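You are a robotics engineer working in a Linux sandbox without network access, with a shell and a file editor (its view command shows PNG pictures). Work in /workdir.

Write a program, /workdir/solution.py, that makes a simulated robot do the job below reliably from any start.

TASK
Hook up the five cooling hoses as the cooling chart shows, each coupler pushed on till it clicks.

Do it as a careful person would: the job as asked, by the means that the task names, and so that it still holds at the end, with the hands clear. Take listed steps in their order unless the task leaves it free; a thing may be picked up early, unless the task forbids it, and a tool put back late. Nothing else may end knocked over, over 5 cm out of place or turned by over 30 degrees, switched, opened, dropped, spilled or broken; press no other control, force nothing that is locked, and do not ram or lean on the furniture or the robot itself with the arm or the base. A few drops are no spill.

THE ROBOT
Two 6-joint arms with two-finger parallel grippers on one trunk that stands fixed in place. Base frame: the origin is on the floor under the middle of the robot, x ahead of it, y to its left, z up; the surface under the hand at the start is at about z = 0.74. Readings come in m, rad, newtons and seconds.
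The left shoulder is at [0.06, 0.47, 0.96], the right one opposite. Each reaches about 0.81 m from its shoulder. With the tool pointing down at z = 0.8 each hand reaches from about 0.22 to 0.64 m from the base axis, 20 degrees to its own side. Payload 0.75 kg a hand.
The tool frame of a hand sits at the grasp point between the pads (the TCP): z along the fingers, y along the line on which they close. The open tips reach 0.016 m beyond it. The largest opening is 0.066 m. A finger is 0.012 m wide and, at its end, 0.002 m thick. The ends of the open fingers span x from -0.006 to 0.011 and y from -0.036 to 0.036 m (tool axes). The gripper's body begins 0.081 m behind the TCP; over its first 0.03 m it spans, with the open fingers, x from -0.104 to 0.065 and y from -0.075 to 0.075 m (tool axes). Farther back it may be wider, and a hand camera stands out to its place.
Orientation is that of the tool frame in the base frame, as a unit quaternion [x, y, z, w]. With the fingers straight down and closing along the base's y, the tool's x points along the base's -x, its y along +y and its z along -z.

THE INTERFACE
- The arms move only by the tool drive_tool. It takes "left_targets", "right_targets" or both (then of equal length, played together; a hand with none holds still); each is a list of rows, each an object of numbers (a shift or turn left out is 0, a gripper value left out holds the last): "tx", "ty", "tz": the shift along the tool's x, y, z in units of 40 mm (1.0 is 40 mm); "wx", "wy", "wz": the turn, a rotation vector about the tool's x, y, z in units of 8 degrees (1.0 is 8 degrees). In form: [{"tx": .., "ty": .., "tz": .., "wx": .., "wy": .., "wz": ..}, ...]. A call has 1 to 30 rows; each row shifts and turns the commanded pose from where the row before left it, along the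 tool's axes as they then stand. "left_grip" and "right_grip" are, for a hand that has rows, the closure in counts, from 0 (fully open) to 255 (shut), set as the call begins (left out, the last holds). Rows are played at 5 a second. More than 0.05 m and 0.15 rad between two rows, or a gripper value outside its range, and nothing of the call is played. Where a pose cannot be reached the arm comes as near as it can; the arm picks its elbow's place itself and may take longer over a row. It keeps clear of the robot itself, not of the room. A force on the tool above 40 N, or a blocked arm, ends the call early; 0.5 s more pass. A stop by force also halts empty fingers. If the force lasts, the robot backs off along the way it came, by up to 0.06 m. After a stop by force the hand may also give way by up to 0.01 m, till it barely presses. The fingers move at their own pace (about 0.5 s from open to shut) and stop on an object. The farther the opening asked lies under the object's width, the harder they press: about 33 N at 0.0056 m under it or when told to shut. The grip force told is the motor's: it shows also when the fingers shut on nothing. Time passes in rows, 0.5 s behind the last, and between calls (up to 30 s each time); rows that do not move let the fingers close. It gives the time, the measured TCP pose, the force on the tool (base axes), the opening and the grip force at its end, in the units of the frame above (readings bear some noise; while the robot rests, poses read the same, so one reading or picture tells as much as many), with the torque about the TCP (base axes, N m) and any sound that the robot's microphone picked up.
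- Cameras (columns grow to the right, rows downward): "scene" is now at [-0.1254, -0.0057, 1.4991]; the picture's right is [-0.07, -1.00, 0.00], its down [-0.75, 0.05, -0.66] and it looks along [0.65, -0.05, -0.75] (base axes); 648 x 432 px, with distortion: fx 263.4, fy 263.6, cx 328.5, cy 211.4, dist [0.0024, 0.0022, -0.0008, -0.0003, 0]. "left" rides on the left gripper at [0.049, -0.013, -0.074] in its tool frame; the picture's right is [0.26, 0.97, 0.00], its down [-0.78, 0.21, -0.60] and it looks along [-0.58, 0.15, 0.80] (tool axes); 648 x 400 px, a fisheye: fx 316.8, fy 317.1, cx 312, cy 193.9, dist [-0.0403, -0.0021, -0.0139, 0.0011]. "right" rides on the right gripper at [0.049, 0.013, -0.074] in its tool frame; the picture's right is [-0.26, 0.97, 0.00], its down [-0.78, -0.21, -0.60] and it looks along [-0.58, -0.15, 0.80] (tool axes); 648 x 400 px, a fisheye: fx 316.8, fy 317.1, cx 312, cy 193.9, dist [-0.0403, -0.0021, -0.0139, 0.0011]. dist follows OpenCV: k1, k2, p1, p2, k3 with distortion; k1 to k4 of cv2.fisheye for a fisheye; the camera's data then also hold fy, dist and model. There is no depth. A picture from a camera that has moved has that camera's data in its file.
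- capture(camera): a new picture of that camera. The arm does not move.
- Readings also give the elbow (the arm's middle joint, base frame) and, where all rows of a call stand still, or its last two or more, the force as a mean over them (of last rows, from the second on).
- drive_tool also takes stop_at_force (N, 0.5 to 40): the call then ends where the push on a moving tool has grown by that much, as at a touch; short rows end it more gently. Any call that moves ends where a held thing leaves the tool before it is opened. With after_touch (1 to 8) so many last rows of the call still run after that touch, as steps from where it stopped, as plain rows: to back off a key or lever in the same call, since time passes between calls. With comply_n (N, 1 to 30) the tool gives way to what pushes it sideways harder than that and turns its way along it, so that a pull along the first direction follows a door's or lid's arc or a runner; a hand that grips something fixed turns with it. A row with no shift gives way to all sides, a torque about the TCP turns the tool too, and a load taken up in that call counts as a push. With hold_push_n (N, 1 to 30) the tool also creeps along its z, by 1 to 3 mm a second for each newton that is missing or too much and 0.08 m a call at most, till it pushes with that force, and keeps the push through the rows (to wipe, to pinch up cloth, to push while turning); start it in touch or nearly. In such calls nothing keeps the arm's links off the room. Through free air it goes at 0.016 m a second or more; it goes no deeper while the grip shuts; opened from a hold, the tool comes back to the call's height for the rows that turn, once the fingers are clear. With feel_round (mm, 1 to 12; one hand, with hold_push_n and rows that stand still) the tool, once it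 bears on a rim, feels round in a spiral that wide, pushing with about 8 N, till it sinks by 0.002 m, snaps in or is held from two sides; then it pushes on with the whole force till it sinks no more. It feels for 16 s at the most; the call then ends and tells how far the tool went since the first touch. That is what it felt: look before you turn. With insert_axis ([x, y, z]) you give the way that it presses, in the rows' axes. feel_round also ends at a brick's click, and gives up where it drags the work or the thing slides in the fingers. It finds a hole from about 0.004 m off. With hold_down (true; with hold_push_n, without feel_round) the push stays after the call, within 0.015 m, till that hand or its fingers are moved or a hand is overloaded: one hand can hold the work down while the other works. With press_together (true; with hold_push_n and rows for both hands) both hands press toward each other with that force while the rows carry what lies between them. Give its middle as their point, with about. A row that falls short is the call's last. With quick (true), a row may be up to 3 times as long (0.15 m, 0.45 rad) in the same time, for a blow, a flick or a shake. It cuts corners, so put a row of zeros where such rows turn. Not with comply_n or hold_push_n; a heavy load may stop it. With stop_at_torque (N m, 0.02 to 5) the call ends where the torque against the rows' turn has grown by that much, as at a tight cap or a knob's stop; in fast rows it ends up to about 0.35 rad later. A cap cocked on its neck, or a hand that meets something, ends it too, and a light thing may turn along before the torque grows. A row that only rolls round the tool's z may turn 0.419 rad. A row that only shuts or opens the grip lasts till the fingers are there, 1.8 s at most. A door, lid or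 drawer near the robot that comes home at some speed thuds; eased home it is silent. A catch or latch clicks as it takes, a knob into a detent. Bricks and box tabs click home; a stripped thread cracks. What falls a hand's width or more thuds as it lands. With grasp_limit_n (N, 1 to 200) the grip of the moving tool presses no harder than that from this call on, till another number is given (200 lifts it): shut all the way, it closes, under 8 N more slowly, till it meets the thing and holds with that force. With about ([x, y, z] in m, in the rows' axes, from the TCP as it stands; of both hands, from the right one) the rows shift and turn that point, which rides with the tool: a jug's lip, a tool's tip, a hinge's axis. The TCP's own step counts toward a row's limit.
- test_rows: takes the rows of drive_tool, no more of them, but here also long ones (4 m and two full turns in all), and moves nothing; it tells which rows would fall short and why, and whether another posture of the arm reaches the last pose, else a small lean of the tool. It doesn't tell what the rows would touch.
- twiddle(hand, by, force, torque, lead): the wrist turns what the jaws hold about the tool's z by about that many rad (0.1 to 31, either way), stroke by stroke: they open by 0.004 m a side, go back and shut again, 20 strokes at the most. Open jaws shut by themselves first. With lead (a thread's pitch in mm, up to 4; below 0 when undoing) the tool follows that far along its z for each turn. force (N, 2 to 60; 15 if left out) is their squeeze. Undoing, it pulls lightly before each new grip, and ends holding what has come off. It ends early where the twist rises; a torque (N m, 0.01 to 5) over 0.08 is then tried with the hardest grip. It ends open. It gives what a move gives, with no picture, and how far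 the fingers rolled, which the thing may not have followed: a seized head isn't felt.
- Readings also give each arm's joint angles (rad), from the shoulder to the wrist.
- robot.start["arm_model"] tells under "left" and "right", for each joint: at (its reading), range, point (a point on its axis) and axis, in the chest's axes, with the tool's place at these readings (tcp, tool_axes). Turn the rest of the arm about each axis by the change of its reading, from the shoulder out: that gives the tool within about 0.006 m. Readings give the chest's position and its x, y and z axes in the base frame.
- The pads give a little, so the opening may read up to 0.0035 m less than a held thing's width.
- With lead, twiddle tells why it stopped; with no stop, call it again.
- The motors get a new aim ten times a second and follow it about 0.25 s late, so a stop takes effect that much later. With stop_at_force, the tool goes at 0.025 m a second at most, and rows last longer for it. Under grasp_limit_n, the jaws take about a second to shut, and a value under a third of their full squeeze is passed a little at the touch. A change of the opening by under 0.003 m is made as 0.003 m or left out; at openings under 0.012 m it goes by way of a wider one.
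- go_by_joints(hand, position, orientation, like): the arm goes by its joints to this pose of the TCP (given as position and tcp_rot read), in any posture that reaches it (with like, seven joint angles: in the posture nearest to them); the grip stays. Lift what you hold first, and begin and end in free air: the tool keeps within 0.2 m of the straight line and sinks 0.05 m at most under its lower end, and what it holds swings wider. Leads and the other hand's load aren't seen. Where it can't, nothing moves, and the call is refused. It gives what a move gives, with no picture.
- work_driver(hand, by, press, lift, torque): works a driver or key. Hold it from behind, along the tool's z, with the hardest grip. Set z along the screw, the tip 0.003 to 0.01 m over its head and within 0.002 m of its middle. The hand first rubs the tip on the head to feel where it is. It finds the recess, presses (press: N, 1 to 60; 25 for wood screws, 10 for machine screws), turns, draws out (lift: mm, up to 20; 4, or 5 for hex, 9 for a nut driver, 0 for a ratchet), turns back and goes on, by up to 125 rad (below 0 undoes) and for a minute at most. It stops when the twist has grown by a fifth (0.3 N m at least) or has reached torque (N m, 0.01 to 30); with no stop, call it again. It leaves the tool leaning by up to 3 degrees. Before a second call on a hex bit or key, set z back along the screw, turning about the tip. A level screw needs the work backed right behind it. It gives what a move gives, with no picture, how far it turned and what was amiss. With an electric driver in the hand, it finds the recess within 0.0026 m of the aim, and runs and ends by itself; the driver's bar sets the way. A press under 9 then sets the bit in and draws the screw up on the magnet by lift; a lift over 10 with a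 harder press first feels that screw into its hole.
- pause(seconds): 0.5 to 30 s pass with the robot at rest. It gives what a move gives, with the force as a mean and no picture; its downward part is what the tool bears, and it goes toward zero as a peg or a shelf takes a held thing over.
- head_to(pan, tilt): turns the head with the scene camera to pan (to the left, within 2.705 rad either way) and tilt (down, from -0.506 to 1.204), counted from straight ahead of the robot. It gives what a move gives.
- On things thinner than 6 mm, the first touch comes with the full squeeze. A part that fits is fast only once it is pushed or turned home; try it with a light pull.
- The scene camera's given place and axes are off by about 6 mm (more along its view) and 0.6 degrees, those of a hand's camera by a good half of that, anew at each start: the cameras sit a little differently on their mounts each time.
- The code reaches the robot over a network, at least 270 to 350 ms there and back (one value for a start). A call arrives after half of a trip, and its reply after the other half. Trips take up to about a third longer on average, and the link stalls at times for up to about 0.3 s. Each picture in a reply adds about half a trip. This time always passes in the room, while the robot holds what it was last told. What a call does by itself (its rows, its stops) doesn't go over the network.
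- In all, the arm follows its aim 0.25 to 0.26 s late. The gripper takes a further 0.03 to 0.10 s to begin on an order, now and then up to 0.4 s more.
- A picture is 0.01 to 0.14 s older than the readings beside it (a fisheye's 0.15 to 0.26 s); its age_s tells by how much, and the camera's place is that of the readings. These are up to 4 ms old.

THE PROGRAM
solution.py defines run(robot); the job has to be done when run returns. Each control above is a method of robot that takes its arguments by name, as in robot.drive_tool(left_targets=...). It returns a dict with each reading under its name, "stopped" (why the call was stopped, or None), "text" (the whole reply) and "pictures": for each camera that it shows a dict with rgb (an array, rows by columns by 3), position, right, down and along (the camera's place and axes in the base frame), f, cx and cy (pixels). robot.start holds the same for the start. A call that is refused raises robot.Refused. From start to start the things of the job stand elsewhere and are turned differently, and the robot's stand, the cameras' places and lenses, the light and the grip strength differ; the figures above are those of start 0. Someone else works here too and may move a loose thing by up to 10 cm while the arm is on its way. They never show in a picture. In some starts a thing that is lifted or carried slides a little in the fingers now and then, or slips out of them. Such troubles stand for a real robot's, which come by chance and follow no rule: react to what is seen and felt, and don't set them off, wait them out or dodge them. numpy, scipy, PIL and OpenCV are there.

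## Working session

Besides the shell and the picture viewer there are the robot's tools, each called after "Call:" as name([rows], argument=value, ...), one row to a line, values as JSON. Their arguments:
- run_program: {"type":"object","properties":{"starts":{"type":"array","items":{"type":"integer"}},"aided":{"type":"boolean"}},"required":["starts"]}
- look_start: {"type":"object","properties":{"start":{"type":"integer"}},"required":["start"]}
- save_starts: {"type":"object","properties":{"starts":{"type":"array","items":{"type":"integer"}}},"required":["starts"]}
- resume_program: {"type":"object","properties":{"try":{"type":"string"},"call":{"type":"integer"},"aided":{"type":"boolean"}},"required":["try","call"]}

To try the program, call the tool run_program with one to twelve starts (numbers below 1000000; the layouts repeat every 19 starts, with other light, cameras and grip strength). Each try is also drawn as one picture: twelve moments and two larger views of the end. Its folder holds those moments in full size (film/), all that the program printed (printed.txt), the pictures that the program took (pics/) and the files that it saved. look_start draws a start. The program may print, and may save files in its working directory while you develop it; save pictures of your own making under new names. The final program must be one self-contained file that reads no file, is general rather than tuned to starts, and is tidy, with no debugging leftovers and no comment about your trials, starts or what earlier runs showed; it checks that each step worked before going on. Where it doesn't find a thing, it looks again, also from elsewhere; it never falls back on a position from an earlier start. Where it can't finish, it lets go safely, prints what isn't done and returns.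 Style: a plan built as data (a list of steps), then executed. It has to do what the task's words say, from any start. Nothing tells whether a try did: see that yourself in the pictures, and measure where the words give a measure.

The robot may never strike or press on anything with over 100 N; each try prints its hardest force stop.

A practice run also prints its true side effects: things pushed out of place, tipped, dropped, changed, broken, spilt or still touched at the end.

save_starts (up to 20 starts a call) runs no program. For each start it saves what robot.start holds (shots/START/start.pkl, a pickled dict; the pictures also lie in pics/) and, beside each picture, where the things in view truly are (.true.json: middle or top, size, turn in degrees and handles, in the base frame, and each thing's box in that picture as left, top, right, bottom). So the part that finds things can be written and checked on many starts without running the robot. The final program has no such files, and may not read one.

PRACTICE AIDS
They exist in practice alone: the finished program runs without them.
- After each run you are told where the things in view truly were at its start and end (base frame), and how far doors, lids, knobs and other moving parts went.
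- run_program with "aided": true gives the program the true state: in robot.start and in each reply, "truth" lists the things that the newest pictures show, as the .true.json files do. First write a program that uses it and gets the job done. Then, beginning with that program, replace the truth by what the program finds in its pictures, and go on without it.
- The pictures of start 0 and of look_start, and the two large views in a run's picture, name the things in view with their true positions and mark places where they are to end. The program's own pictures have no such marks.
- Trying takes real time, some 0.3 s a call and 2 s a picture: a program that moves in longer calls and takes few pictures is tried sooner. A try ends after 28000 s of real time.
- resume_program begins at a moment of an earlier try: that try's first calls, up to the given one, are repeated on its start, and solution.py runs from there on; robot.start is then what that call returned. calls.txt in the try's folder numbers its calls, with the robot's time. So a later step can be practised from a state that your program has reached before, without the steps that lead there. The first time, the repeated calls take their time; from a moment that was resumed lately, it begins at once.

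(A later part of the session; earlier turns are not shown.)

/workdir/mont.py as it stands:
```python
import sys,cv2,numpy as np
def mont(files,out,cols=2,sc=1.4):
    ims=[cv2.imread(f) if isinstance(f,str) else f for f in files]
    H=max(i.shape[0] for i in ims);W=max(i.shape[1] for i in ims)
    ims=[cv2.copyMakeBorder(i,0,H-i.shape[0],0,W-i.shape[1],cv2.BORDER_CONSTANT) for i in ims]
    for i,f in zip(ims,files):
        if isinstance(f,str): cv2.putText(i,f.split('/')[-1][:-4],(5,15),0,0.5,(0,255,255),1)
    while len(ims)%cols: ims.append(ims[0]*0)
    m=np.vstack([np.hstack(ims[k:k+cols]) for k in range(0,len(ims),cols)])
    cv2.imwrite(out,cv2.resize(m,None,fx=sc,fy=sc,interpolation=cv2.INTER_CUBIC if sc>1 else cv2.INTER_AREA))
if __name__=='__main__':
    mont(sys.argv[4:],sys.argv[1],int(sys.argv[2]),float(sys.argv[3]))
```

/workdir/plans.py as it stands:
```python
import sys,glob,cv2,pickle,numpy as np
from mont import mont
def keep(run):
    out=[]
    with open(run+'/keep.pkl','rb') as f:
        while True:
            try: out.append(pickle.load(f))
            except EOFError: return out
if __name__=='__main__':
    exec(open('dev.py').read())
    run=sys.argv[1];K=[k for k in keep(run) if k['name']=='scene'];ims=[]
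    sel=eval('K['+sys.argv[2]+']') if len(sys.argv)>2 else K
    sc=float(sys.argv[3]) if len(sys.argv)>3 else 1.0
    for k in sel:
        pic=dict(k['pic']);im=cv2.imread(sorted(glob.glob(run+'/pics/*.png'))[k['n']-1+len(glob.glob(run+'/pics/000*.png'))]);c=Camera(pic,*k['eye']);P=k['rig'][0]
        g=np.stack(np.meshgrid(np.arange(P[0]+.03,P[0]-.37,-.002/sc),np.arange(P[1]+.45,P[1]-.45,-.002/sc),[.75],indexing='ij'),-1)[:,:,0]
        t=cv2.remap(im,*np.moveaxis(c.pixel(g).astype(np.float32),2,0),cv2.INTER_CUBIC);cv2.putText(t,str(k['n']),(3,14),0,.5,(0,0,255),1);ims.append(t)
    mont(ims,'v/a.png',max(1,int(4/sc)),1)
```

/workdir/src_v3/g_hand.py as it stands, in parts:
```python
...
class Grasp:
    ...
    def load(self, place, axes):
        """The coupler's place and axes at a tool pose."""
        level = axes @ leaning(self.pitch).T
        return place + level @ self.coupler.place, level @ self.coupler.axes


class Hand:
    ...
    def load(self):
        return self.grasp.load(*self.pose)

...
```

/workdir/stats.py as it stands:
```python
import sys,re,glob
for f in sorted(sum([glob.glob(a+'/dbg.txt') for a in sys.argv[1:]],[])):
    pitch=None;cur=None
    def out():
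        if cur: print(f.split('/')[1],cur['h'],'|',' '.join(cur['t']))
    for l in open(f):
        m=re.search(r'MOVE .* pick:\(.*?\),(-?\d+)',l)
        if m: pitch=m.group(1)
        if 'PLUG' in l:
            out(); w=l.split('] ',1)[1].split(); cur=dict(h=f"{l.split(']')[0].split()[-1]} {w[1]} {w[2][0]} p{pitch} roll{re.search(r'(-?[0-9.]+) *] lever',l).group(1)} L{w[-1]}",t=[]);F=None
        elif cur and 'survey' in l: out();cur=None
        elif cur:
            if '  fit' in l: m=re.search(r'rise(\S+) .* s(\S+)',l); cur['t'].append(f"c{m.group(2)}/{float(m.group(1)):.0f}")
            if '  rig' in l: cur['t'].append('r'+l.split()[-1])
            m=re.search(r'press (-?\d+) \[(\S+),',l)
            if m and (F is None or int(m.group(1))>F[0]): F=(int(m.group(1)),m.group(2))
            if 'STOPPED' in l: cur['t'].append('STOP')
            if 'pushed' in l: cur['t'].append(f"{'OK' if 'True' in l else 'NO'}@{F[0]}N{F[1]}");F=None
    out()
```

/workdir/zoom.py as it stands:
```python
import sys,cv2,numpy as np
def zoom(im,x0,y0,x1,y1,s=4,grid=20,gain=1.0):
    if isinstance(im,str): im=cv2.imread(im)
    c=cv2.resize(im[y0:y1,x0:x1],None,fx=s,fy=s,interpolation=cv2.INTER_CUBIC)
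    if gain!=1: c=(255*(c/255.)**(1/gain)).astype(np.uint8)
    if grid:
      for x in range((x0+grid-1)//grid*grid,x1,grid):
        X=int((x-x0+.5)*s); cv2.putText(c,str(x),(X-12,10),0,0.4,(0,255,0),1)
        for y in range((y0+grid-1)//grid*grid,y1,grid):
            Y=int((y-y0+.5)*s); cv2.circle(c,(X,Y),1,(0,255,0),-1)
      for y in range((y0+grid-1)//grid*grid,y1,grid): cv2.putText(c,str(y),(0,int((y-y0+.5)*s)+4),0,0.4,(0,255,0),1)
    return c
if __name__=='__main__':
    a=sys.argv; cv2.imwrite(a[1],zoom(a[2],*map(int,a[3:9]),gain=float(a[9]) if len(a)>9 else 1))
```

```bash
cd /workdir && python3 stats.py runs/023_start* | cut -c1-330
```

```text
023_start0 p9 6 r p20 roll0.17 L0.441 | c0.70/3 r0.76 c0.84/3 r0.73 OK@22N-25.9
023_start0 p14 C r p20 roll0. L0.341 | c0.66/3 r0.81 c0.84/5 r0.72 OK@20N-26.2
023_start0 p22 B l p20 roll-0. L0.149 | c0.76/-1 r0.8 c0.81/-0 r0.69 OK@18N-26.5
023_start0 p27 1 l p20 roll-0. L0.249 | c0.69/2 r0.79 c0.72/1 r0.78 OK@20N-26.2
023_start0 p35 2 l p20 roll-0. L0.299 | c0.74/2 r0.78 c0.75/1 r0.77 OK@18N-26.1
023_start0 p40 5 l p20 roll-0.17 L0.449 | c0.75/0 r0.62 c0.74/-1 r0.65 STOP OK@22N-27.5
023_start0 p45 A l p20 roll-0. L0.099 | c0.78/-2 r0.67 c0.79/-2 r0.67 OK@18N-26.2
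023_start0 p50 3 l p15 roll-0. L0.349 | c0.64/-5 r0.79 c0.61/-5 r0.74 NO@9N-39.7 c0.69/-8 r0.72 OK@22N-31.5
023_start0 p56 4 l p15 roll-0.17 L0.399 | c0.71/-0 r0.49 c0.83/-2 r0.69 STOP OK@22N-31.7
023_start0 p61 D r p20 roll0. L0.291 | c0.57/-6 r0.69 c0.62/-7 r0.59 OK@20N-26.2
023_start1 p8 6 r p20 roll0. L0.335 | c0.69/2 r0.81 c0.82/-1 r0.78 OK@20N-25.9
023_start1 p13 C r p20 roll0. L0.235 | c0.61/2 r0.77 c0.81/-1 r0.74 OK@22N-26.5
023_start1 p27 5 r p15 roll0. L0.385 | c0.78/-2 r0.7 c0.83/-2 r0.77 STOP OK@22N-25.8
023_start1 p38 2 l p20 roll-0. L0.405 | c0.85/-1 r0.8 c0.75/-0 r0.79 OK@20N-22.9
023_start1 p46 D r p20 roll0. L0.185 | c0.60/2 r0.68 c0.77/2 r0.73 OK@20N-29.5
023_start1 p51 4 r p15 roll0.17 L0.435 | c0.69/-6 r0.72 c0.80/-6 r0.67 OK@20N-26.8
023_start1 p56 3 l p20 roll-0. L0.455 | c0.77/3 r0.84 c0.75/3 r0.67 OK@20N-25.6
023_start1 p61 A l p20 roll-0. L0.205 | c0.81/1 r0.7 c0.79/1 r0.67 OK@20N-25.3
023_start1 p66 B l p20 roll-0. L0.255 | c0.83/-1 r0.75 c0.80/-0 r0.62 OK@22N-27.2
023_start1 p71 1 l p20 roll-0. L0.355 | c0.82/-2 r0.82 c0.79/-3 r0.83 OK@22N-28.3
023_start10 p17 2 l p20 roll-0. L0.336 | c0.86/-1 r0.86 c0.77/-1 r0.89 STOP OK@22N-30.3
023_start10 p22 5 l p20 roll-0.35 L0.486 | c0.71/0 r0.76 c0.83/1 r0.73 STOP OK@20N-26.6
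023_start10 p27 3 l p20 roll-0. L0.386 | c0.75/0 r0.76 c0.82/-1 r0.86 OK@22N-32.3
023_start10 p32 A l p20 roll-0. L0.136 | c0.77/-2 r0.85 c0.79/-2 r0.7 OK@18N-25.7
023_start10 p37 B l p20 roll-0. L0.186 | c0.84/1 r0.74 c0.81/0 r0.66 OK@20N-26.5
023_start10 p42 1 l p20 roll-0. L0.286 | c0.77/-4 r0.83 c0.79/-4 r0.82 OK@20N-26.4
023_start10 p47 D r p20 roll0. L0.254 | c0.63/0 r0.75 c0.66/0 r0.76 OK@18N-29.4
023_start10 p70 4 r p20 roll0.52 L0.504 | c0.64/-1 r0.88 c0.64/-1 r0.72 STOP STOP NO@22N-36.8 c0.55/-3 r0.64 NO@9N-40.3 c0.64/-4 r0.66 NO@9N-41.2 c0.64/-4 r0.75 NO@9N-40.6 c0.63/-3 r0.75 NO@9N-40.3 c0.61/-3 r0.69 NO@9N-41.5
023_start12 p17 A l p20 roll-0. L0.252 | c0.82/1 r0.79 c0.78/1 r0.78 OK@20N-27.4
023_start12 p22 3 l p20 roll-0.35 L0.502 | c0.64/0 r0.7 c0.73/-0 r0.74 OK@20N-26.0
023_start12 p27 B l p20 roll-0. L0.302 | c0.78/0 r0.77 c0.81/1 r0.78 OK@18N-27.9
023_start12 p32 1 l p20 roll-0. L0.402 | c0.68/-4 r0.83 c0.78/-4 r0.88 OK@20N-25.4
023_start12 p37 6 r p20 roll0. L0.288 | c0.79/4 r0.85 c0.90/4 r0.93 STOP OK@22N-28.2
023_start12 p45 C r p20 roll0. L0.188 | c0.78/2 r0.78 c0.82/3 r0.69 OK@22N-28.1
023_start12 p50 2 r p20 roll0.35 L0.488 | c0.83/4 r0.75 c0.79/5 r0.84 OK@22N-25.6
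023_start12 p55 5 r p20 roll0. L0.338 | c0.75/2 r0.68 c0.80/2 r0.92 STOP STOP NO@22N-33.9 c0.83/-1 r0.89 STOP NO@22N-35.5 c0.84/-3 r0.83 STOP NO@23N-37.3 c0.78/-1 r0.82 OK@22N-37.7
023_start12 p63 D r p20 roll0. L0.138 | c0.79/3 r0.68 c0.80/2 r0.69 STOP OK@22N-26.9
023_start12 p68 4 r p20 roll0. L0.388 | c0.75/-2 r0.89 c0.87/-2 r0.89 NO@9N-39.3 c0.86/-5 r0.77 NO@9N-39.8 c0.80/-6 r0.82 NO@9N-40.8 c0.82/-5 r0.8 OK@18N-25.6
023_start13 p11 1 l p20 roll-0. L0.249 | c0.84/-0 r0.9 c0.79/0 r0.84 OK@18N-27.2
023_start13 p16 B l p20 roll-0. L0.149 | c0.78/-1 r0.88 c0.79/-0 r0.69 OK@20N-27.1
023_start13 p27 2 l p20 roll-0. L0.299 | c0.84/-1 r0.9 c0.87/-1 r0.86 OK@20N-27.4
023_start13 p32 5 l p20 roll-0.17 L0.449 | c0.87/-1 r0.72 c0.84/-1 r0.77 OK@18N-28.0
023_start13 p37 A l p15 roll-0. L0.099 | c0.86/2 r0.74 c0.82/1 r0.6 OK@18N-30.0
023_start13 p42 3 l p20 roll-0. L0.349 | c0.83/-6 r0.84 c0.80/-6 r0.89 OK@18N-27.7
023_start13 p47 4 l p15 roll-0.17 L0.399 | c0.79/2 r0.8 c0.92/2 r0.84 OK@20N-27.8
023_start13 p52 D r p20 roll0. L0.291 | c0.62/-1 r0.76 c0.71/-1 r0.74 OK@18N-26.9
023_start13 p57 C r p20 roll0. L0.341 | c0.65/0 r0.64 c0.78/-0 r0.76 OK@20N-27.2
023_start13 p62 6 r p20 roll0.17 L0.441 | c0.78/-5 r0.85 c0.80/-4 r0.6 STOP NO@18N-36.4 c0.71/-5 r0.66 STOP NO@18N-36.8 c0.73/-5 r0.6 STOP NO@18N-37.0 c0.77/-4 r0.61 STOP
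023_start13 p70 6 r p20 roll0.17 L0.441 | c0.83/-4 r0.86 c0.81/-3 r0.67
023_start13 p75 6 r p20 roll0.17 L0.441 | c0.71/0 r0.9 c0.80/-0 r0.65 STOP STOP NO@20N-35.8 c0.79/-2 r0.65 STOP STOP NO@22N-37.0 c0.76/-0 r0.61 STOP NO@18N-38.6 c0.82/2 r0.65 STOP STOP NO@18N-38.3 c0.79/0 r0.56 NO@25N-37.2 c0.85/2 r0.63 STOP NO@22N-37.8
023_start13 p85 6 r p20 roll0.17 L0.441 | c0.78/0 r0.88 c0.83/-2 r0.63 STOP STOP NO@22N-35.9 c0.73/-6 r0.64 STOP OK@22N-37.3
023_start16 p20 2 l p30 roll-0. L0.303 | c0.77/4 r0.78 c0.66/4 r0.82 OK@18N-27.6
023_start16 p25 5 l p20 roll-0.17 L0.453 | c0.76/-2 r0.63 c0.82/-3 r0.58 OK@20N-26.6
023_start16 p30 3 l p20 roll-0. L0.353 | c0.68/3 r0.75 c0.79/2 r0.75 OK@20N-27.4
023_start16 p35 A l p20 roll-0. L0.103 | c0.66/1 r0.8 c0.71/1 r0.66 OK@18N-26.6
023_start16 p40 B l p15 roll-0. L0.153 | c0.77/4 r0.6 c0.80/4 r0.61 OK@18N-27.7
023_start16 p45 1 l p20 roll-0. L0.253 | c0.69/-4 r0.76 c0.75/-5 r0.72 OK@18N-26.9
023_start16 p50 4 l p15 roll-0.17 L0.403 | c0.72/4 r0.64 c0.84/4 r0.73 OK@18N-26.0
023_start16 p55 D r p20 roll0. L0.287 | c0.60/8 r0.81 c0.76/6 r0.65 OK@20N-27.1
023_start16 p60 C r p15 roll0. L0.337 | c0.71/2 r0.49 c0.86/3 r0.56 OK@22N-27.1
023_start16 p65 6 r p20 roll0.17 L0.437 | c0.83/-4 r0.83 c0.83/-5 r0.77 STOP OK@22N-24.6
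023_start2 p14 C r p20 roll0. L0.205 | c0.77/2 r0.82 c0.84/2 r0.76 OK@18N-27.0
023_start2 p19 6 r p20 roll0. L0.305 | c0.83/1 r0.8 c0.86/0 r0.85 OK@20N-25.6
023_start2 p24 5 r p15 roll0. L0.355 | c0.78/-2 r0.74 c0.82/-2 r0.84 OK@20N-26.7
023_start2 p32 2 l p15 roll-0.17 L0.435 | c0.75/3 r0.71 c0.78/0 r0.67 STOP OK@22N-21.9
023_start2 p37 A l p15 roll-0. L0.235 | c0.81/0 r0.86 c0.84/0 r0.71 OK@18N-26.0
023_start2 p42 3 l p20 roll-0.35 L0.485 | c0.68/-1 r0.64 c0.73/-1 r0.66 STOP NO@18N-30.9 c0.78/-5 r0.63 STOP STOP NO@20N-31.9 c0.68/-8 r0.64 STOP NO@18N-31.9 c0.63/-7 r0.63 STOP NO@25N-33.2 c0.66/-3 r0.6 STOP NO@22N-32.6 c0.67/-3 r0.53 STOP STOP NO@22N-32.6
023_start2 p52 3 l p20 roll-0.35 L0.485 | c0.68/-10 r0.68 c0.70/-10 r0.67 STOP NO@23N-32.7 c0.73/-10 r0.63 STOP STOP NO@22N-33.4 c0.67/-10 r0.55
023_start2 p65 3 l p20 roll-0.35 L0.485 | c0.69/-2 r0.62 c0.72/-2 r0.64 STOP NO@22N-32.2 c0.76/-2 r0.59 STOP STOP NO@22N-33.8 c0.69/-4 r0.59 STOP NO@18N-35.5 c0.72/-4 r0.6 STOP OK@20N-21.3
023_start2 p73 B l p20 roll-0. L0.285 | c0.80/0 r0.76 c0.83/0 r0.67 OK@20N-25.5
023_start2 p78 1 l p20 roll-0. L0.385 | c0.61/-7 r0.83 c0.62/-6 r0.77 OK@20N-25.1
023_start2 p83 4 r p15 roll0.17 L0.405 | c0.79/-2 r0.74 c0.89/-1 r0.57 STOP NO@20N-34.1 c0.89/-3 r0.55 STOP NO@22N-35.5 c0.83/-5 r0.75 STOP NO@20N-37.6 c0.78/-3 r0.78 OK@20N-27.2
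023_start2 p91 D r p20 roll0. L0.155 | c0.69/-0 r0.73 c0.75/-1 r0.76 STOP STOP NO@23N-36.1 c0.75/-7 r0.82 STOP OK@22N-37.4
023_start3 p8 C r p20 roll0. L0.24 | c0.59/2 r0.73 c0.78/0 r0.65 OK@20N-24.2
023_start3 p13 6 r p20 roll0. L0.34 | c0.68/-0 r0.73 c0.81/-1 r0.81 OK@20N-24.9
023_start3 p21 5 r p15 roll0. L0.39 | c0.73/3 r0.61 c0.85/3 r0.69 OK@18N-25.9
023_start3 p26 2 l p20 roll-0. L0.4 | c0.80/2 r0.79 c0.82/-1 r0.84 OK@20N-26.1
023_start3 p34 D r p20 roll0. L0.19 | c0.59/-2 r0.6 c0.67/-3 r0.66 OK@18N-25.8
023_start3 p39 4 r p15 roll0. L0.44 | c0.65/1 r0.76 c0.85/2 r0.58 OK@18N-27.4
023_start3 p44 A l p15 roll-0. L0.2 | c0.81/-1 r0.85 c0.81/-1 r0.74 OK@18N-25.2
023_start3 p49 3 l p20 roll-0.17 L0.45 | c0.67/0 r0.66 c0.76/-0 r0.72 STOP OK@22N-36.7
023_start3 p54 B l p20 roll-0. L0.25 | c0.82/-1 r0.59 c0.79/-1 r0.63 OK@22N-27.0
023_start3 p59 1 l p20 roll-0. L0.35 | c0.80/-3 r0.81 c0.77/-3 r0.76 OK@22N-31.1
023_start5 p17 B l p20 roll-0. L0.292 | c0.81/0 r0.86 c0.87/1 r0.8 OK@20N-26.5
023_start5 p22 1 l p20 roll-0. L0.392 | c0.75/-0 r0.86 c0.78/-0 r0.85 OK@18N-28.2
023_start5 p27 6 r p20 roll0. L0.298 | c0.71/4 r0.77 c0.86/4 r0.8 OK@22N-26.5
023_start5 p32 C r p20 roll0. L0.198 | c0.60/0 r0.71 c0.73/-0 r0.69 OK@20N-26.3
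023_start5 p37 5 r p20 roll0. L0.348 | c0.74/0 r0.73 c0.80/1 r0.77 OK@20N-24.7
023_start5 p42 2 r p20 roll0.35 L0.498 | c0.80/0 r0.64 c0.84/-1 r0.59 NO@9N-40.6 c0.67/1 r0.6 NO@9N-39.2 c0.76/1 r0.67 NO@9N-41.2 c0.75/1 r0.7 OK@20N-28.0
023_start5 p50 A l p20 roll-0. L0.242 | c0.83/3 r0.74 c0.85/3 r0.68 OK@20N-26.4
023_start5 p55 3 l p20 roll-0.35 L0.492 | c0.65/-6 r0.59 c0.71/-7 r0.58 STOP STOP NO@22N-35.4 c0.72/-8 r0.59 STOP NO@22N-35.8 c0.72/-9 r0.61 STOP
023_start5 p62 3 l p20 roll-0.35 L0.492 | c0.69/7 r0.57 c0.76/7 r0.67 OK@20N-26.8
023_start5 p67 D r p20 roll0. L0.148 | c0.61/11 r0.66 c0.73/12 r0.55 OK@18N-28.9
023_start5 p72 4 r p15 roll0.17 L0.398 | c0.68/-8 r0.7 c0.74/-7 r0.7 OK@20N-28.8
023_start6 p11 C r p20 roll0. L0.2 | c0.69/2 r0.78 c0.75/-0 r0.76 OK@18N-26.2
023_start6 p16 6 r p20 roll0. L0.3 | c0.80/2 r0.74 c0.75/1 r0.81 OK@18N-26.1
023_start6 p21 5 r p15 roll0. L0.35 | c0.75/0 r0.69 c0.81/0 r0.81 OK@18N-26.9
023_start6 p26 2 l p20 roll-0.17 L0.44 | c0.79/1 r0.67 c0.82/1 r0.79 OK@20N-22.8
023_start6 p34 D r p20 roll0. L0.15 | c0.74/-1 r0.72 c0.74/-2 r0.61 OK@20N-27.9
023_start6 p39 A l p20 roll-0. L0.24 | c0.86/4 r0.82 c0.83/4 r0.55 OK@20N-25.3
023_start6 p44 3 l p20 roll-0.35 L0.49 | c0.73/-0 r0.62 c0.76/-1 r0.75 OK@18N-26.6
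023_start6 p49 4 r p10 roll0.17 L0.4 | c0.71/-5 r0.73 c0.86/-5 r0.7 OK@18N-28.3
023_start6 p54 B l p15 roll-0. L0.29 | c0.76/2 r0.7 c0.80/2 r0.46 c0.83/2 r0.52 OK@20N-25.1
023_start6 p60 1 l p20 roll-0. L0.39 | c0.83/-0 r0.75 c0.78/-0 r0.78 OK@18N-28.6
023_start7 p14 3 r p20 roll0. L0.393 | c0.82/2 r0.77 c0.82/1 r0.76 OK@22N-25.4
023_start7 p19 A l p20 roll-0. L0.297 | c0.80/0 r0.85 c0.78/0 r0.75 OK@20N-26.7
023_start7 p24 B l p20 roll-0. L0.347 | c0.81/0 r0.76 c0.84/0 r0.71 OK@20N-27.3
023_start7 p29 1 l p20 roll-0.17 L0.447 | c0.75/-4 r0.78 c0.84/-4 r0.79 OK@18N-27.9
023_start7 p34 2 r p20 roll0.17 L0.443 | c0.84/2 r0.83 c0.85/2 r0.86 OK@20N-25.4
023_start7 p42 5 r p20 roll0. L0.293 | c0.79/1 r0.78 c0.84/2 r0.78 STOP STOP NO@22N-35.1 c0.83/1 r0.85 STOP OK@22N-38.7
023_start7 p48 D r p20 roll0. L0.093 | c0.76/5 r0.74 c0.80/5 r0.76 OK@20N-28.2
023_start7 p53 4 r p15 roll0. L0.343 | c0.78/1 r0.8 c0.89/1 r0.78 OK@20N-26.4
023_start7 p58 C r p20 roll0. L0.143 | c0.77/5 r0.7 c0.90/3 r0.63 OK@18N-26.5
023_start7 p63 6 r p20 roll0. L0.243 | c0.78/-3 r0.81 c0.88/-5 r0.76 OK@18N-25.4
023_start8 p23 2 l p20 roll-0. L0.335 | c0.78/0 r0.78 c0.79/-0 r0.82 OK@20N-25.3
023_start8 p28 5 l p20 roll-0.52 L0.485 | c0.74/0 r0.74 c0.82/-0 r0.73 STOP OK@18N-29.5
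023_start8 p33 3 l p20 roll-0. L0.385 | c0.76/-2 r0.77 c0.81/-2 r0.8 OK@20N-25.0
023_start8 p38 A l p20 roll-0. L0.135 | c0.79/-1 r0.78 c0.81/-1 r0.71 OK@22N-25.4
023_start8 p43 B l p20 roll-0. L0.185 | c0.80/1 r0.71 c0.83/2 r0.65 OK@18N-25.9
023_start8 p48 1 l p20 roll-0. L0.285 | c0.79/-5 r0.81 c0.77/-6 r0.84 OK@20N-28.0
023_start8 p53 4 r p20 roll0.35 L0.505 | c0.85/1 r0.61 c0.88/2 r0.71 NO@9N-39.0 c0.82/5 r0.68 STOP STOP NO@22N-28.4 c0.82/5 r0.63 STOP STOP NO@22N-37.3 c0.85/4 r0.68 STOP OK@20N-26.9
023_start8 p61 D r p20 roll0. L0.255 | c0.76/2 r0.65 c0.81/3 r0.69 OK@20N-28.8
023_start8 p66 C r p15 roll0. L0.305 | c0.70/2 r0.52 c0.85/4 r0.55 OK@22N-25.7
023_start8 p71 6 r p20 roll0. L0.405 | c0.89/-4 r0.86 c0.89/-4 r0.83 STOP STOP NO@20N-37.5 c0.87/-6 r0.87 STOP STOP NO@23N-38.1 c0.82/-12 r0.84 STOP NO@22N-37.2 c0.85/-5 r0.83 OK@20N-27.7
```

```bash
cd /workdir && awk '/p4[1-5]\]/' runs/023_start7/dbg.txt | cut -c1-200 | sed -n 1,90p
```

```text
[260 524s p41]   fit k[464.4, -135.2, 750.9] yaw-19.4 rise0.5 roll-0.7 s0.92
[260 524s p41]   fit k[464.2, -135.1, 751.1] yaw-19.4 rise0.3 roll-0.8 s0.95
[261 526s p41]     move [-1.3, -1.2, -0.3] [-0.3, 0.1, 0.2] 0.0281 [0.6, 0.6, 0.2]
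[262 526s p42]   fit k[463.7, -135.5, 750.7] yaw-19.4 rise0.4 roll0.4 s0.86
[263 528s p42]     move [-0.0, -0.7, 0.6] [-0.1, 0.2, 0.1] 0.0221 [0.7, 1.1, -0.3]
[264 529s p42]     move [-0.1, 1.0, -0.5] [-0.2, 0.2, 0.2] 0.0221 [0.7, 1.1, -0.3]
[265 531s p42]     grip 255 0.0109
[266 533s p42]     move [-0.1, 1.1, -2.9] [0.1, 0.2, 0.0] 0.0109 [0.7, 1.1, -0.3]
[266 533s p42] picked gap 0.0109
[266 533s p42] PLUG 5 right [0. 0.] lever 0.293
[267 535s p42]     move [0.2, 1.0, -1.1] [0.2, 0.2, -0.2] 0.0109 [0.6, 0.5, 0.3]
[268 535s p43]   fit k[20.2, -0.5, -12.2] yaw-0.9 rise1.4 roll-5.7 s0.79
[268 535s p43]   rig [1.3, -0.4, -6.4] [-1.0, 0.1, -0.6] 0.78
[269 538s p43]     move [-0.1, 1.7, -0.4] [-0.1, 0.1, -0.1] 0.0109 [0.6, -0.3, 0.4]
[270 538s p44]   fit k[21.3, -0.6, -13.0] yaw-1.0 rise1.8 roll-1.9 s0.84
[270 538s p44]   rig [-1.5, 0.4, 4.4] [0.2, -0.0, 0.3] 0.78
[271 541s p44]     move [-0.5, 0.1, -0.7] [-0.2, 0.2, 0.1] 0.0109 [1.0, -0.4, 0.9]
[272 542s p44]     move [0.6, -1.1, -0.6] [-0.1, 0.2, -0.1] 0.0109 [0.6, 0.3, 1.2]
[273 543s p44]     move [-0.2, 1.4, -0.7] [-0.1, 0.2, 0.1] 0.0109 [0.8, -0.5, 1.6]
[274 544s p44]     move [-0.5, -0.1, -1.4] [-0.3, 0.4, 0.0] 0.0109 [1.0, -0.5, 2.5]
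[275 546s p44]     move [-0.2, -0.2, 0.2] [-0.1, 0.3, -0.1] 0.0109 [1.0, -0.5, 2.5]
[276 547s p44]     press 0 [-41.2, 0.8, 2.0] [-0.0, 0.2, 0.0] [-7.8, -5.0, 1.3] 0.0109 [-0.  0.]
[277 548s p44]     press 2 [-38.1, -2.6, 1.2] [-0.1, 0.3, -0.3] [-10.2, -6.3, 2.7] 0.0109 [-0.  0.]
[278 550s p44]     press 4 [-37.7, -1.6, 0.7] [-0.2, 0.5, -0.1] [-17.5, -7.8, 5.0] 0.0109 [-0.  0.]
[279 551s p44]     press 6 [-37.3, -1.8, 0.5] [-0.4, 0.6, -0.0] [-16.8, -6.6, 6.6] 0.0109 [-0.  0.]
[280 553s p44]     press 9 [-37.7, -0.9, 0.4] [-0.6, 0.7, 0.3] [-21.0, -6.2, 5.2] 0.0109 [-0.  0.]
[281 554s p44]     press 12 [-37.5, -1.4, -0.0] [-0.7, 0.6, 0.3] [-21.8, -5.9, 4.7] 0.0109 [-0.  0.]
[282 556s p44]     press 15 [-36.3, -1.6, 0.6] [-0.9, 0.3, 0.5] [-25.0, -5.4, 5.7] 0.0109 [-0.  0.]
[283 557s p44]     press 18 [-35.3, -1.8, 1.2] [-0.8, 0.3, 0.6] [-31.8, -7.5, 5.0] 0.0109 [-0.  0.]
[284 559s p44]     press 20 [-35.2, -1.7, 0.7] [-0.9, 0.3, 0.7] [-32.2, -5.9, 5.5] 0.0109 [-0.  0.]
[285 561s p44] STOPPED stopped in row 3 (right hand): the force on the tool passed its limit at 40 N (the readings are from after the stop); the commanded pose is now the measured one
[285 561s p44]     press 22 [-35.1, -2.3, 1.4] [-0.7, 0.5, 0.4] [-4.3, -2.3, 0.4] 0.0109 [-0.  0.]
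[286 563s p44] STOPPED stopped in row 3 (right hand): the force on the tool passed its limit at 40 N (the readings are from after the stop); the commanded pose is now the measured one
[286 563s p44]     press 19 [-35.7, -2.3, -1.1] [-0.8, 0.8, 0.3] [-2.4, -1.9, 0.5] 0.0109 [-0. -4.]
[287 564s p44]     press 0 [-34.1, -0.2, -1.0] [-0.4, 0.1, 0.4] [7.0, 5.6, -2.2] 0.0109 [-0.  0.]
[288 566s p44]     press -2 [-38.0, 1.6, -0.6] [-0.3, 0.1, 0.5] [9.4, 5.8, -3.6] 0.0109 [ 0. -0.]
[289 567s p44]     press -5 [-47.7, 6.4, -3.9] [-0.3, 0.7, 0.8] [7.6, 4.5, -5.0] 0.0109 [ 0. -0.]
[290 569s p44]     move [3.5, -2.7, 1.0] [-0.1, -0.2, 0.1] 0.0109 [1.0, -0.5, 2.5]
[290 569s p44] pushed False
[291 570s p44]     move [1.6, -1.5, 0.2] [-0.5, -0.2, 0.4] 0.0109 [0.2, 0.3, 2.3]
[292 570s p45]   fit k[19.3, -0.6, -13.2] yaw-0.8 rise1.2 roll-10.6 s0.83
[292 570s p45]   rig [-1.3, 0.5, -0.2] [0.2, 0.2, 0.2] 0.85
[293 572s p45]     move [0.5, 0.4, -0.3] [-0.6, 0.0, 0.3] 0.0109 [-0.1, 0.0, 2.5]
[294 574s p45]     move [-0.1, 0.1, -1.1] [-0.3, 0.1, 0.2] 0.0109 [-0.0, -0.0, 3.2]
[295 575s p45]     move [0.0, 1.2, -0.2] [-0.3, 0.1, 0.3] 0.0109 [-0.1, -0.8, 3.3]
[296 576s p45]     move [-1.8, -0.0, 1.5] [-0.3, 0.2, 0.2] 0.0109 [1.0, -0.7, 2.4]
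[297 577s p45]     move [-0.2, 0.1, -0.8] [-0.4, 0.3, 0.3] 0.0109 [1.0, -0.7, 2.4]
[298 579s p45]     press 0 [-41.3, 0.4, 0.5] [-0.3, 0.2, 0.3] [-8.9, -5.4, 1.3] 0.0109 [-0.  0.]
[299 580s p45]     press 2 [-38.4, -1.9, 0.6] [-0.3, 0.1, 0.1] [-9.2, -5.4, 0.4] 0.0109 [-0.  0.]
[300 582s p45]     press 4 [-38.2, -1.8, -0.2] [-0.5, 0.4, 0.1] [-18.1, -8.5, 4.7] 0.0109 [-0.  0.]
[301 583s p45]     press 6 [-38.2, -1.9, -0.7] [-0.7, 0.5, 0.3] [-20.9, -7.7, 7.2] 0.0109 [-0.  0.]
[302 585s p45]     press 9 [-38.1, -1.5, -0.3] [-0.7, 0.5, 0.4] [-19.8, -4.0, 5.9] 0.0109 [-0.  0.]
[303 586s p45]     press 12 [-38.1, -1.5, -0.3] [-0.7, 0.5, 0.4] [-22.1, -3.9, 5.4] 0.0109 [-0.  0.]
[304 588s p45]     press 15 [-38.7, -1.0, -1.3] [-0.9, 0.6, 0.6] [-25.4, -4.6, 5.6] 0.0109 [-0.  0.]
[305 589s p45]     press 18 [-38.5, -1.2, -1.2] [-0.9, 0.5, 0.6] [-28.5, -4.1, 5.9] 0.0109 [-0.  0.]
[306 590s p45]     press 20 [-38.1, -1.1, -0.9] [-0.9, 0.4, 0.4] [-31.6, -6.6, 4.9] 0.0109 [-0.  0.]
[307 592s p45] STOPPED stopped in row 3 (right hand): the force on the tool passed its limit at 40 N (the readings are from after the stop); the commanded pose is now the measured one
[307 592s p45]     press 22 [-38.7, -1.4, -1.2] [-0.9, 0.5, 0.4] [-4.4, -3.5, 0.1] 0.0109 [-0.  0.]
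[308 594s p45]     press 19 [-31.7, -0.4, -2.0] [-0.6, -0.6, 1.0] [-20.2, -1.3, -0.4] 0.0109 [-0. -4.]
[309 595s p45]     press 19 [-30.0, -0.4, -0.9] [-0.8, -0.3, 1.0] [-33.3, -8.6, -3.9] 0.0109 [-0.  4.]
[310 597s p45]     press 19 [-29.6, -0.1, -1.5] [-1.1, 0.3, 0.6] [-36.9, -8.6, 3.0] 0.0109 [-0.  0.]
[311 598s p45]     press 19 [-29.6, -0.1, -1.3] [-1.3, 0.3, 0.8] [-34.1, -12.1, 3.3] 0.0109 [4. 0.]
[312 600s p45]     press 19 [-29.1, 0.2, -1.3] [-1.2, 0.2, 0.7] [-25.2, 3.6, 5.7] 0.0109 [-4.  0.]
[313 601s p45]     press 19 [-28.9, 0.6, -1.2] [-1.2, 0.2, 0.9] [-26.7, -1.7, 4.0] 0.0109 [-0.  0.]
[314 602s p45] HEARD snap
[314 602s p45]     press 19 [-25.3, 0.3, -4.1] [-1.0, 0.0, 0.9] [-26.4, -4.3, 5.9] 0.0109 [-0. -7.]
[315 604s p45]     press 8 [-25.7, 0.6, -3.6] [-0.9, 0.2, 0.7] [-15.4, -4.4, 0.0] 0.0109 [-0.  0.]
[316 605s p45]     press -2 [-25.7, -0.1, -3.3] [-0.5, 0.1, 0.2] [12.6, 6.8, -9.4] 0.0109 [ 0. -0.]
[317 607s p45]     press -5 [-26.1, 0.2, -3.5] [-0.2, -0.1, 0.4] [14.0, 4.7, -10.6] 0.0109 [ 0. -0.]
[318 608s p45]     press 0 [-26.3, 0.3, -3.1] [-0.1, 0.2, 0.3] [0.1, 0.8, -7.4] 0.0109 [-0.  0.]
[318 608s p45] pushed True
[319 610s p45]     grip 148 0.0281
[320 612s p45]     move [2.1, -0.9, 3.0] [-0.0, 0.1, -0.2] 0.0281 [1.0, -0.7, 2.4]
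```

```bash
cd /workdir && cat presses.py; ls runs/023_start7 | head -50; ls runs/023_start7/film runs/023_start7/pics | head -40; sed -n 1,5p runs/023_start7/calls.txt | cut -c1-400
```

```text
import sys,re,glob
for f in sorted(sum([glob.glob(a+'/dbg.txt') for a in sys.argv[1:]],[])):
    t=[]
    for l in open(f):
        m=re.search(r'MOVE .* pick:\(.*?\),(-?\d+)',l)
        if m: pitch=m.group(1)
        if 'PLUG' in l: w=l.split('] ',1)[1].split(); h=f"{f.split('/')[1][4:]} {w[1]}{w[2][0]} p{pitch}"
        if '  fit' in l: m=re.search(r'\[(.*?),.*rise(\S+)',l.split('fit')[1]); fit=f"x{m.group(1)} r{m.group(2)}"
        m=re.search(r'press (-?\d+) \[(\S+), (\S+), (\S+)\] \[.*?\] \[(\S+), (\S+), (\S+)\]',l)
        if m and int(m.group(1))>=4 and (not t or int(m.group(1))>last or not isinstance(t[-1],str) or True):
            F=int(m.group(1))
            if not t or F>last: t.append(f"{-float(m.group(2)):.1f}"); last=F; rd=(sum(float(m.group(i))**2 for i in (5,6,7)))**.5; yz=(m.group(3),m.group(4))
        if 'HEARD' in l: t.append('*')
        if 'STOPPED' in l and t: t.append('S')
        if 'pushed' in l: print(h,fit,'OK' if 'True' in l else 'NO',' '.join(t),f"|{last} rd{rd:.0f}",yz); t=[]
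calls.txt
d003_r.jpg
d005_r.jpg
d006_plan.jpg
d007_c.jpg
d008_c.jpg
d009_plan.jpg
d010_c.jpg
d011_c.jpg
d012_plan.jpg
d013_c.jpg
d014_c.jpg
d015_c.jpg
d015_r.jpg
d016_c.jpg
d016_r.jpg
d017_plan.jpg
d018_c.jpg
d019_c.jpg
d020_c.jpg
d020_r.jpg
d021_c.jpg
d021_r.jpg
d022_plan.jpg
d023_c.jpg
d024_c.jpg
d025_c.jpg
d025_r.jpg
d026_c.jpg
d026_r.jpg
d027_plan.jpg
d028_c.jpg
d029_c.jpg
d030_c.jpg
d030_r.jpg
d031_c.jpg
d031_r.jpg
d032_plan.jpg
d033_c.jpg
d034_c.jpg
d035_c.jpg
d035_r.jpg
d036_c.jpg
d036_r.jpg
d037_plan.jpg
d038_c.jpg
d039_c.jpg
d040_plan.jpg
d041_c.jpg
d042_c.jpg
runs/023_start7/film:
00_0s.png
01_29s.png
02_85s.png
03_128s.png
04_200s.png
05_276s.png
06_388s.png
07_517s.png
08_614s.png
09_687s.png
10_809s.png
11_859s.png

runs/023_start7/pics:
000_left.json
000_left.png
000_right.json
000_right.png
000_scene.json
000_scene.png
005_scene.json
005_scene.png
009_left.json
009_left.png
013_left.json
013_left.png
019_right.json
019_right.png
023_right.json
023_right.png
027_scene.json
027_scene.png
030_right.json
030_right.png
032_right.json
032_right.png
056_scene.json
056_scene.png
059_right.json
1 1.3 s head_to
2 3.6 s go_by_joints
3 5.8 s go_by_joints
4 6.2 s capture
5 9.9 s go_by_joints
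```

```bash
cd /workdir && cat kp.py dev.py; python3 - <<'EOF'
import pickle
f=open('runs/023_start7/keep.pkl','rb')
R=[]
while True:
    try: R.append(pickle.load(f))
    except EOFError: break
for r in R:
    if r['n']==44:
        print(r['name'],{k:v for k,v in r.items() if k not in('pic','clear','truth')})
        t=r['truth']
for x in t: print(x)
EOF
```

```text
import glob,pickle,cv2,numpy as np
from plans import keep
def kview(k):
    pic=dict(k['pic']);pic['rgb']=cv2.imdecode(pic['rgb'],1);v=View(pic);v.camera=v.camera.at(*k['eye'])
    v.clear=np.unpackbits(k['clear'])[:v.clear.size].reshape(v.clear.shape).astype(np.float32);return v
def krig(k):
    r=Rig(*k['rig'][:2]);r.taken=dict(k['rig'][2]);return r
import glob,pickle
src=''.join(open(f).read() for f in sorted(glob.glob('/workdir/src/[a-y]_*.py')) if 'hand0' not in f)
open('/tmp/lib.py','w').write(src)
exec(compile(src,'/tmp/lib.py','exec'))
from mont import mont
from zoom import zoom
np.set_printoptions(suppress=True,linewidth=170,precision=4)
def rpose(r,s): return np.array(r[s+'_position']),Rotation.from_quat(r[s+'_tcp_rot']).as_matrix()
def draw(view,camera,ol,sc=3,roi=None,im=None):
    im=np.asarray(view.camera.picture['rgb'])[...,::-1].copy()
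    px,n=normals(camera,ol[0],ol[1])
    off,st,cl=view.edges(px,n,ol[2],2.5)
    if roi is None: roi=(0,0,im.shape[1],im.shape[0])
    if np.isscalar(roi):
        c=np.median(px,0).astype(int);x0=int(np.clip(c[0]-roi,0,im.shape[1]-2*roi));y0=int(np.clip(c[1]-roi,0,im.shape[0]-2*roi));roi=(x0,y0,x0+2*roi,y0+2*roi)
    im=zoom(im,*roi,sc,0,1.3)
    for p,o,s,c in zip(px,off,st,cl):
        q=((p-roi[:2]+.5)*sc-.5)
        cv2.circle(im,tuple(np.round(q*8).astype(int).tolist()),10,(255,255,0) if not c else (0,255,0) if s>.5 and abs(o)<1.2 else (255,0,255),-1,cv2.LINE_AA,3)
    return im
def drawplan(P,hoses,sc=1.5):
    m=np.clip(P.maps[...,[1,0,2]]+P.maps[...,[0]]*[0,0,1]+P.maps[...,[3]]*.6+~P.clear[...,None]*.15,0,1)
    im=cv2.resize((m[::-1,::-1]*255).astype(np.uint8),None,fx=sc,fy=sc);H,W=P.clear.shape
    f=lambda p:np.round((np.array([W,H])-.5-((np.asarray(p)[...,:2]-P.low)/CELL)[...,::-1])*sc-.5).astype(np.int32)
    for h in hoses:
        cv2.polylines(im,[f(h.path)],False,(0,255,0),1)
        for e in h.ends:
            if isinstance(e,Coupler): cv2.arrowedLine(im,tuple(f(e.point(TAIL)).tolist()),tuple(f(e.point(.03)).tolist()),(255,0,255),1)
    return im
coupler {'name': 'coupler', 'n': 44, 'eye': (array([-0.06925951,  0.01050331,  0.04843738]), array([[ 0.24148832,  0.51674058,  0.82137845],
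       [ 0.96601252, -0.20844296, -0.15287691],
       [ 0.09221285,  0.83037986, -0.54951441]])), 'guess': {'colour': 3, 'place': array([ 0.02015183, -0.00050308, -0.01218478]), 'yaw': np.float64(-0.015191775347604429), 'score': np.float64(0.7851776829348269), 'rise': np.float64(0.02465298616426928), 'roll': np.float64(-0.09967056894560086)}, 'found': {'colour': 3, 'place': array([ 0.02132169, -0.00064876, -0.0129517 ]), 'yaw': np.float64(-0.01773745548023899), 'score': np.float64(0.8364985260347061), 'rise': np.float64(0.030891517738675142), 'roll': np.float64(-0.03288496765818896)}}
rig {'name': 'rig', 'n': 44, 'eye': (array([ 0.39329019, -0.16480336,  0.84058591]), array([[ 0.23349842,  0.54139494,  0.80769425],
       [ 0.96870434, -0.20145359, -0.14501153],
       [ 0.0842044 ,  0.81627689, -0.57149073]])), 'rig': (array([ 0.54543607, -0.10185047,  0.74      ]), np.float64(-0.0033670412712020776), {'3': 1, 'A': 1, 'B': 1, '1': 1, '2': 3}), 'place': array([ 0.46131285, -0.17464723,  0.79029282]), 'x': array([-0.00153416,  0.00040149,  0.00437558,  0.00298529, -0.00063285,
        0.00495409])}
{'name': 'blue hose', 'centre': [0.412, 0.077, 0.773], 'corners': [[0.349, 0.114, 0.763], [0.35, 0.043, 0.762], [0.505, 0.026, 0.787], [0.506, 0.125, 0.786]], 'top_z': 0.787}
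{'name': 'blue hose coupler', 'centre': [0.526, 0.125, 0.786], 'size': [0.022, 0.019, 0.044], 'yaw': -90.0, 'tilt': 88, 'foot_top_z': [0.775, 0.797]}
{'name': 'blue hose coupler', 'centre': [0.525, 0.025, 0.786], 'size': [0.022, 0.019, 0.044], 'yaw': -91.0, 'tilt': 87, 'foot_top_z': [0.775, 0.797]}
{'name': 'blue hose', 'centre': [0.426, 0.049, 0.768], 'corners': [[0.39, 0.106, 0.759], [0.404, -0.022, 0.763], [0.505, -0.075, 0.786], [0.505, 0.174, 0.786]], 'top_z': 0.786}
{'name': 'blue hose coupler', 'centre': [0.525, 0.175, 0.785], 'size': [0.022, 0.019, 0.044], 'yaw': -89.0, 'tilt': 89, 'foot_top_z': [0.775, 0.796]}
{'name': 'blue hose coupler', 'centre': [0.525, -0.075, 0.785], 'size': [0.022, 0.019, 0.044], 'yaw': -91.0, 'tilt': 89, 'foot_top_z': [0.774, 0.796]}
{'name': 'black hose', 'centre': [0.396, -0.087, 0.77], 'corners': [[0.328, -0.11, 0.754], [0.466, -0.173, 0.785], [0.506, -0.025, 0.785], [0.367, -0.031, 0.766]], 'top_z': 0.785}
{'name': 'black hose coupler', 'centre': [0.526, -0.025, 0.785], 'size': [0.022, 0.019, 0.044], 'yaw': -90.0, 'tilt': 90, 'foot_top_z': [0.772, 0.798]}
{'name': 'black hose coupler', 'centre': [0.486, -0.173, 0.785], 'size': [0.022, 0.019, 0.044], 'yaw': -90.0, 'tilt': 89, 'foot_top_z': [0.775, 0.795]}
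{'name': 'red hose', 'centre': [0.303, -0.624, 0.746], 'corners': [[0.233, -0.603, 0.744], [0.251, -0.67, 0.744], [0.409, -0.663, 0.75], [0.382, -0.551, 0.75]], 'top_z': 0.75}
{'name': 'red hose coupler', 'centre': [0.402, -0.546, 0.75], 'size': [0.022, 0.019, 0.044], 'yaw': -77.0, 'tilt': 90, 'foot_top_z': [0.74, 0.759]}
{'name': 'red hose coupler', 'centre': [0.429, -0.661, 0.75], 'size': [0.022, 0.019, 0.044], 'yaw': -84.0, 'tilt': 90, 'foot_top_z': [0.74, 0.759]}
{'name': 'red hose', 'centre': [0.306, -0.584, 0.749], 'corners': [[0.234, -0.569, 0.752], [0.268, -0.639, 0.75], [0.414, -0.606, 0.75], [0.38, -0.509, 0.75]], 'top_z': 0.753}
{'name': 'red hose coupler', 'centre': [0.399, -0.504, 0.75], 'size': [0.022, 0.019, 0.044], 'yaw': -76.0, 'tilt': 90, 'foot_top_z': [0.74, 0.759]}
{'name': 'red hose coupler', 'centre': [0.433, -0.6, 0.75], 'size': [0.022, 0.019, 0.044], 'yaw': -74.0, 'tilt': 90, 'foot_top_z': [0.74, 0.759]}
{'name': 'cooling chart', 'centre': [0.829, -0.073, 0.873], 'size': [0.42, 0.193, 0.265], 'yaw': -89.0, 'tilt': 0, 'foot_top_z': [0.74, 1.005]}
```

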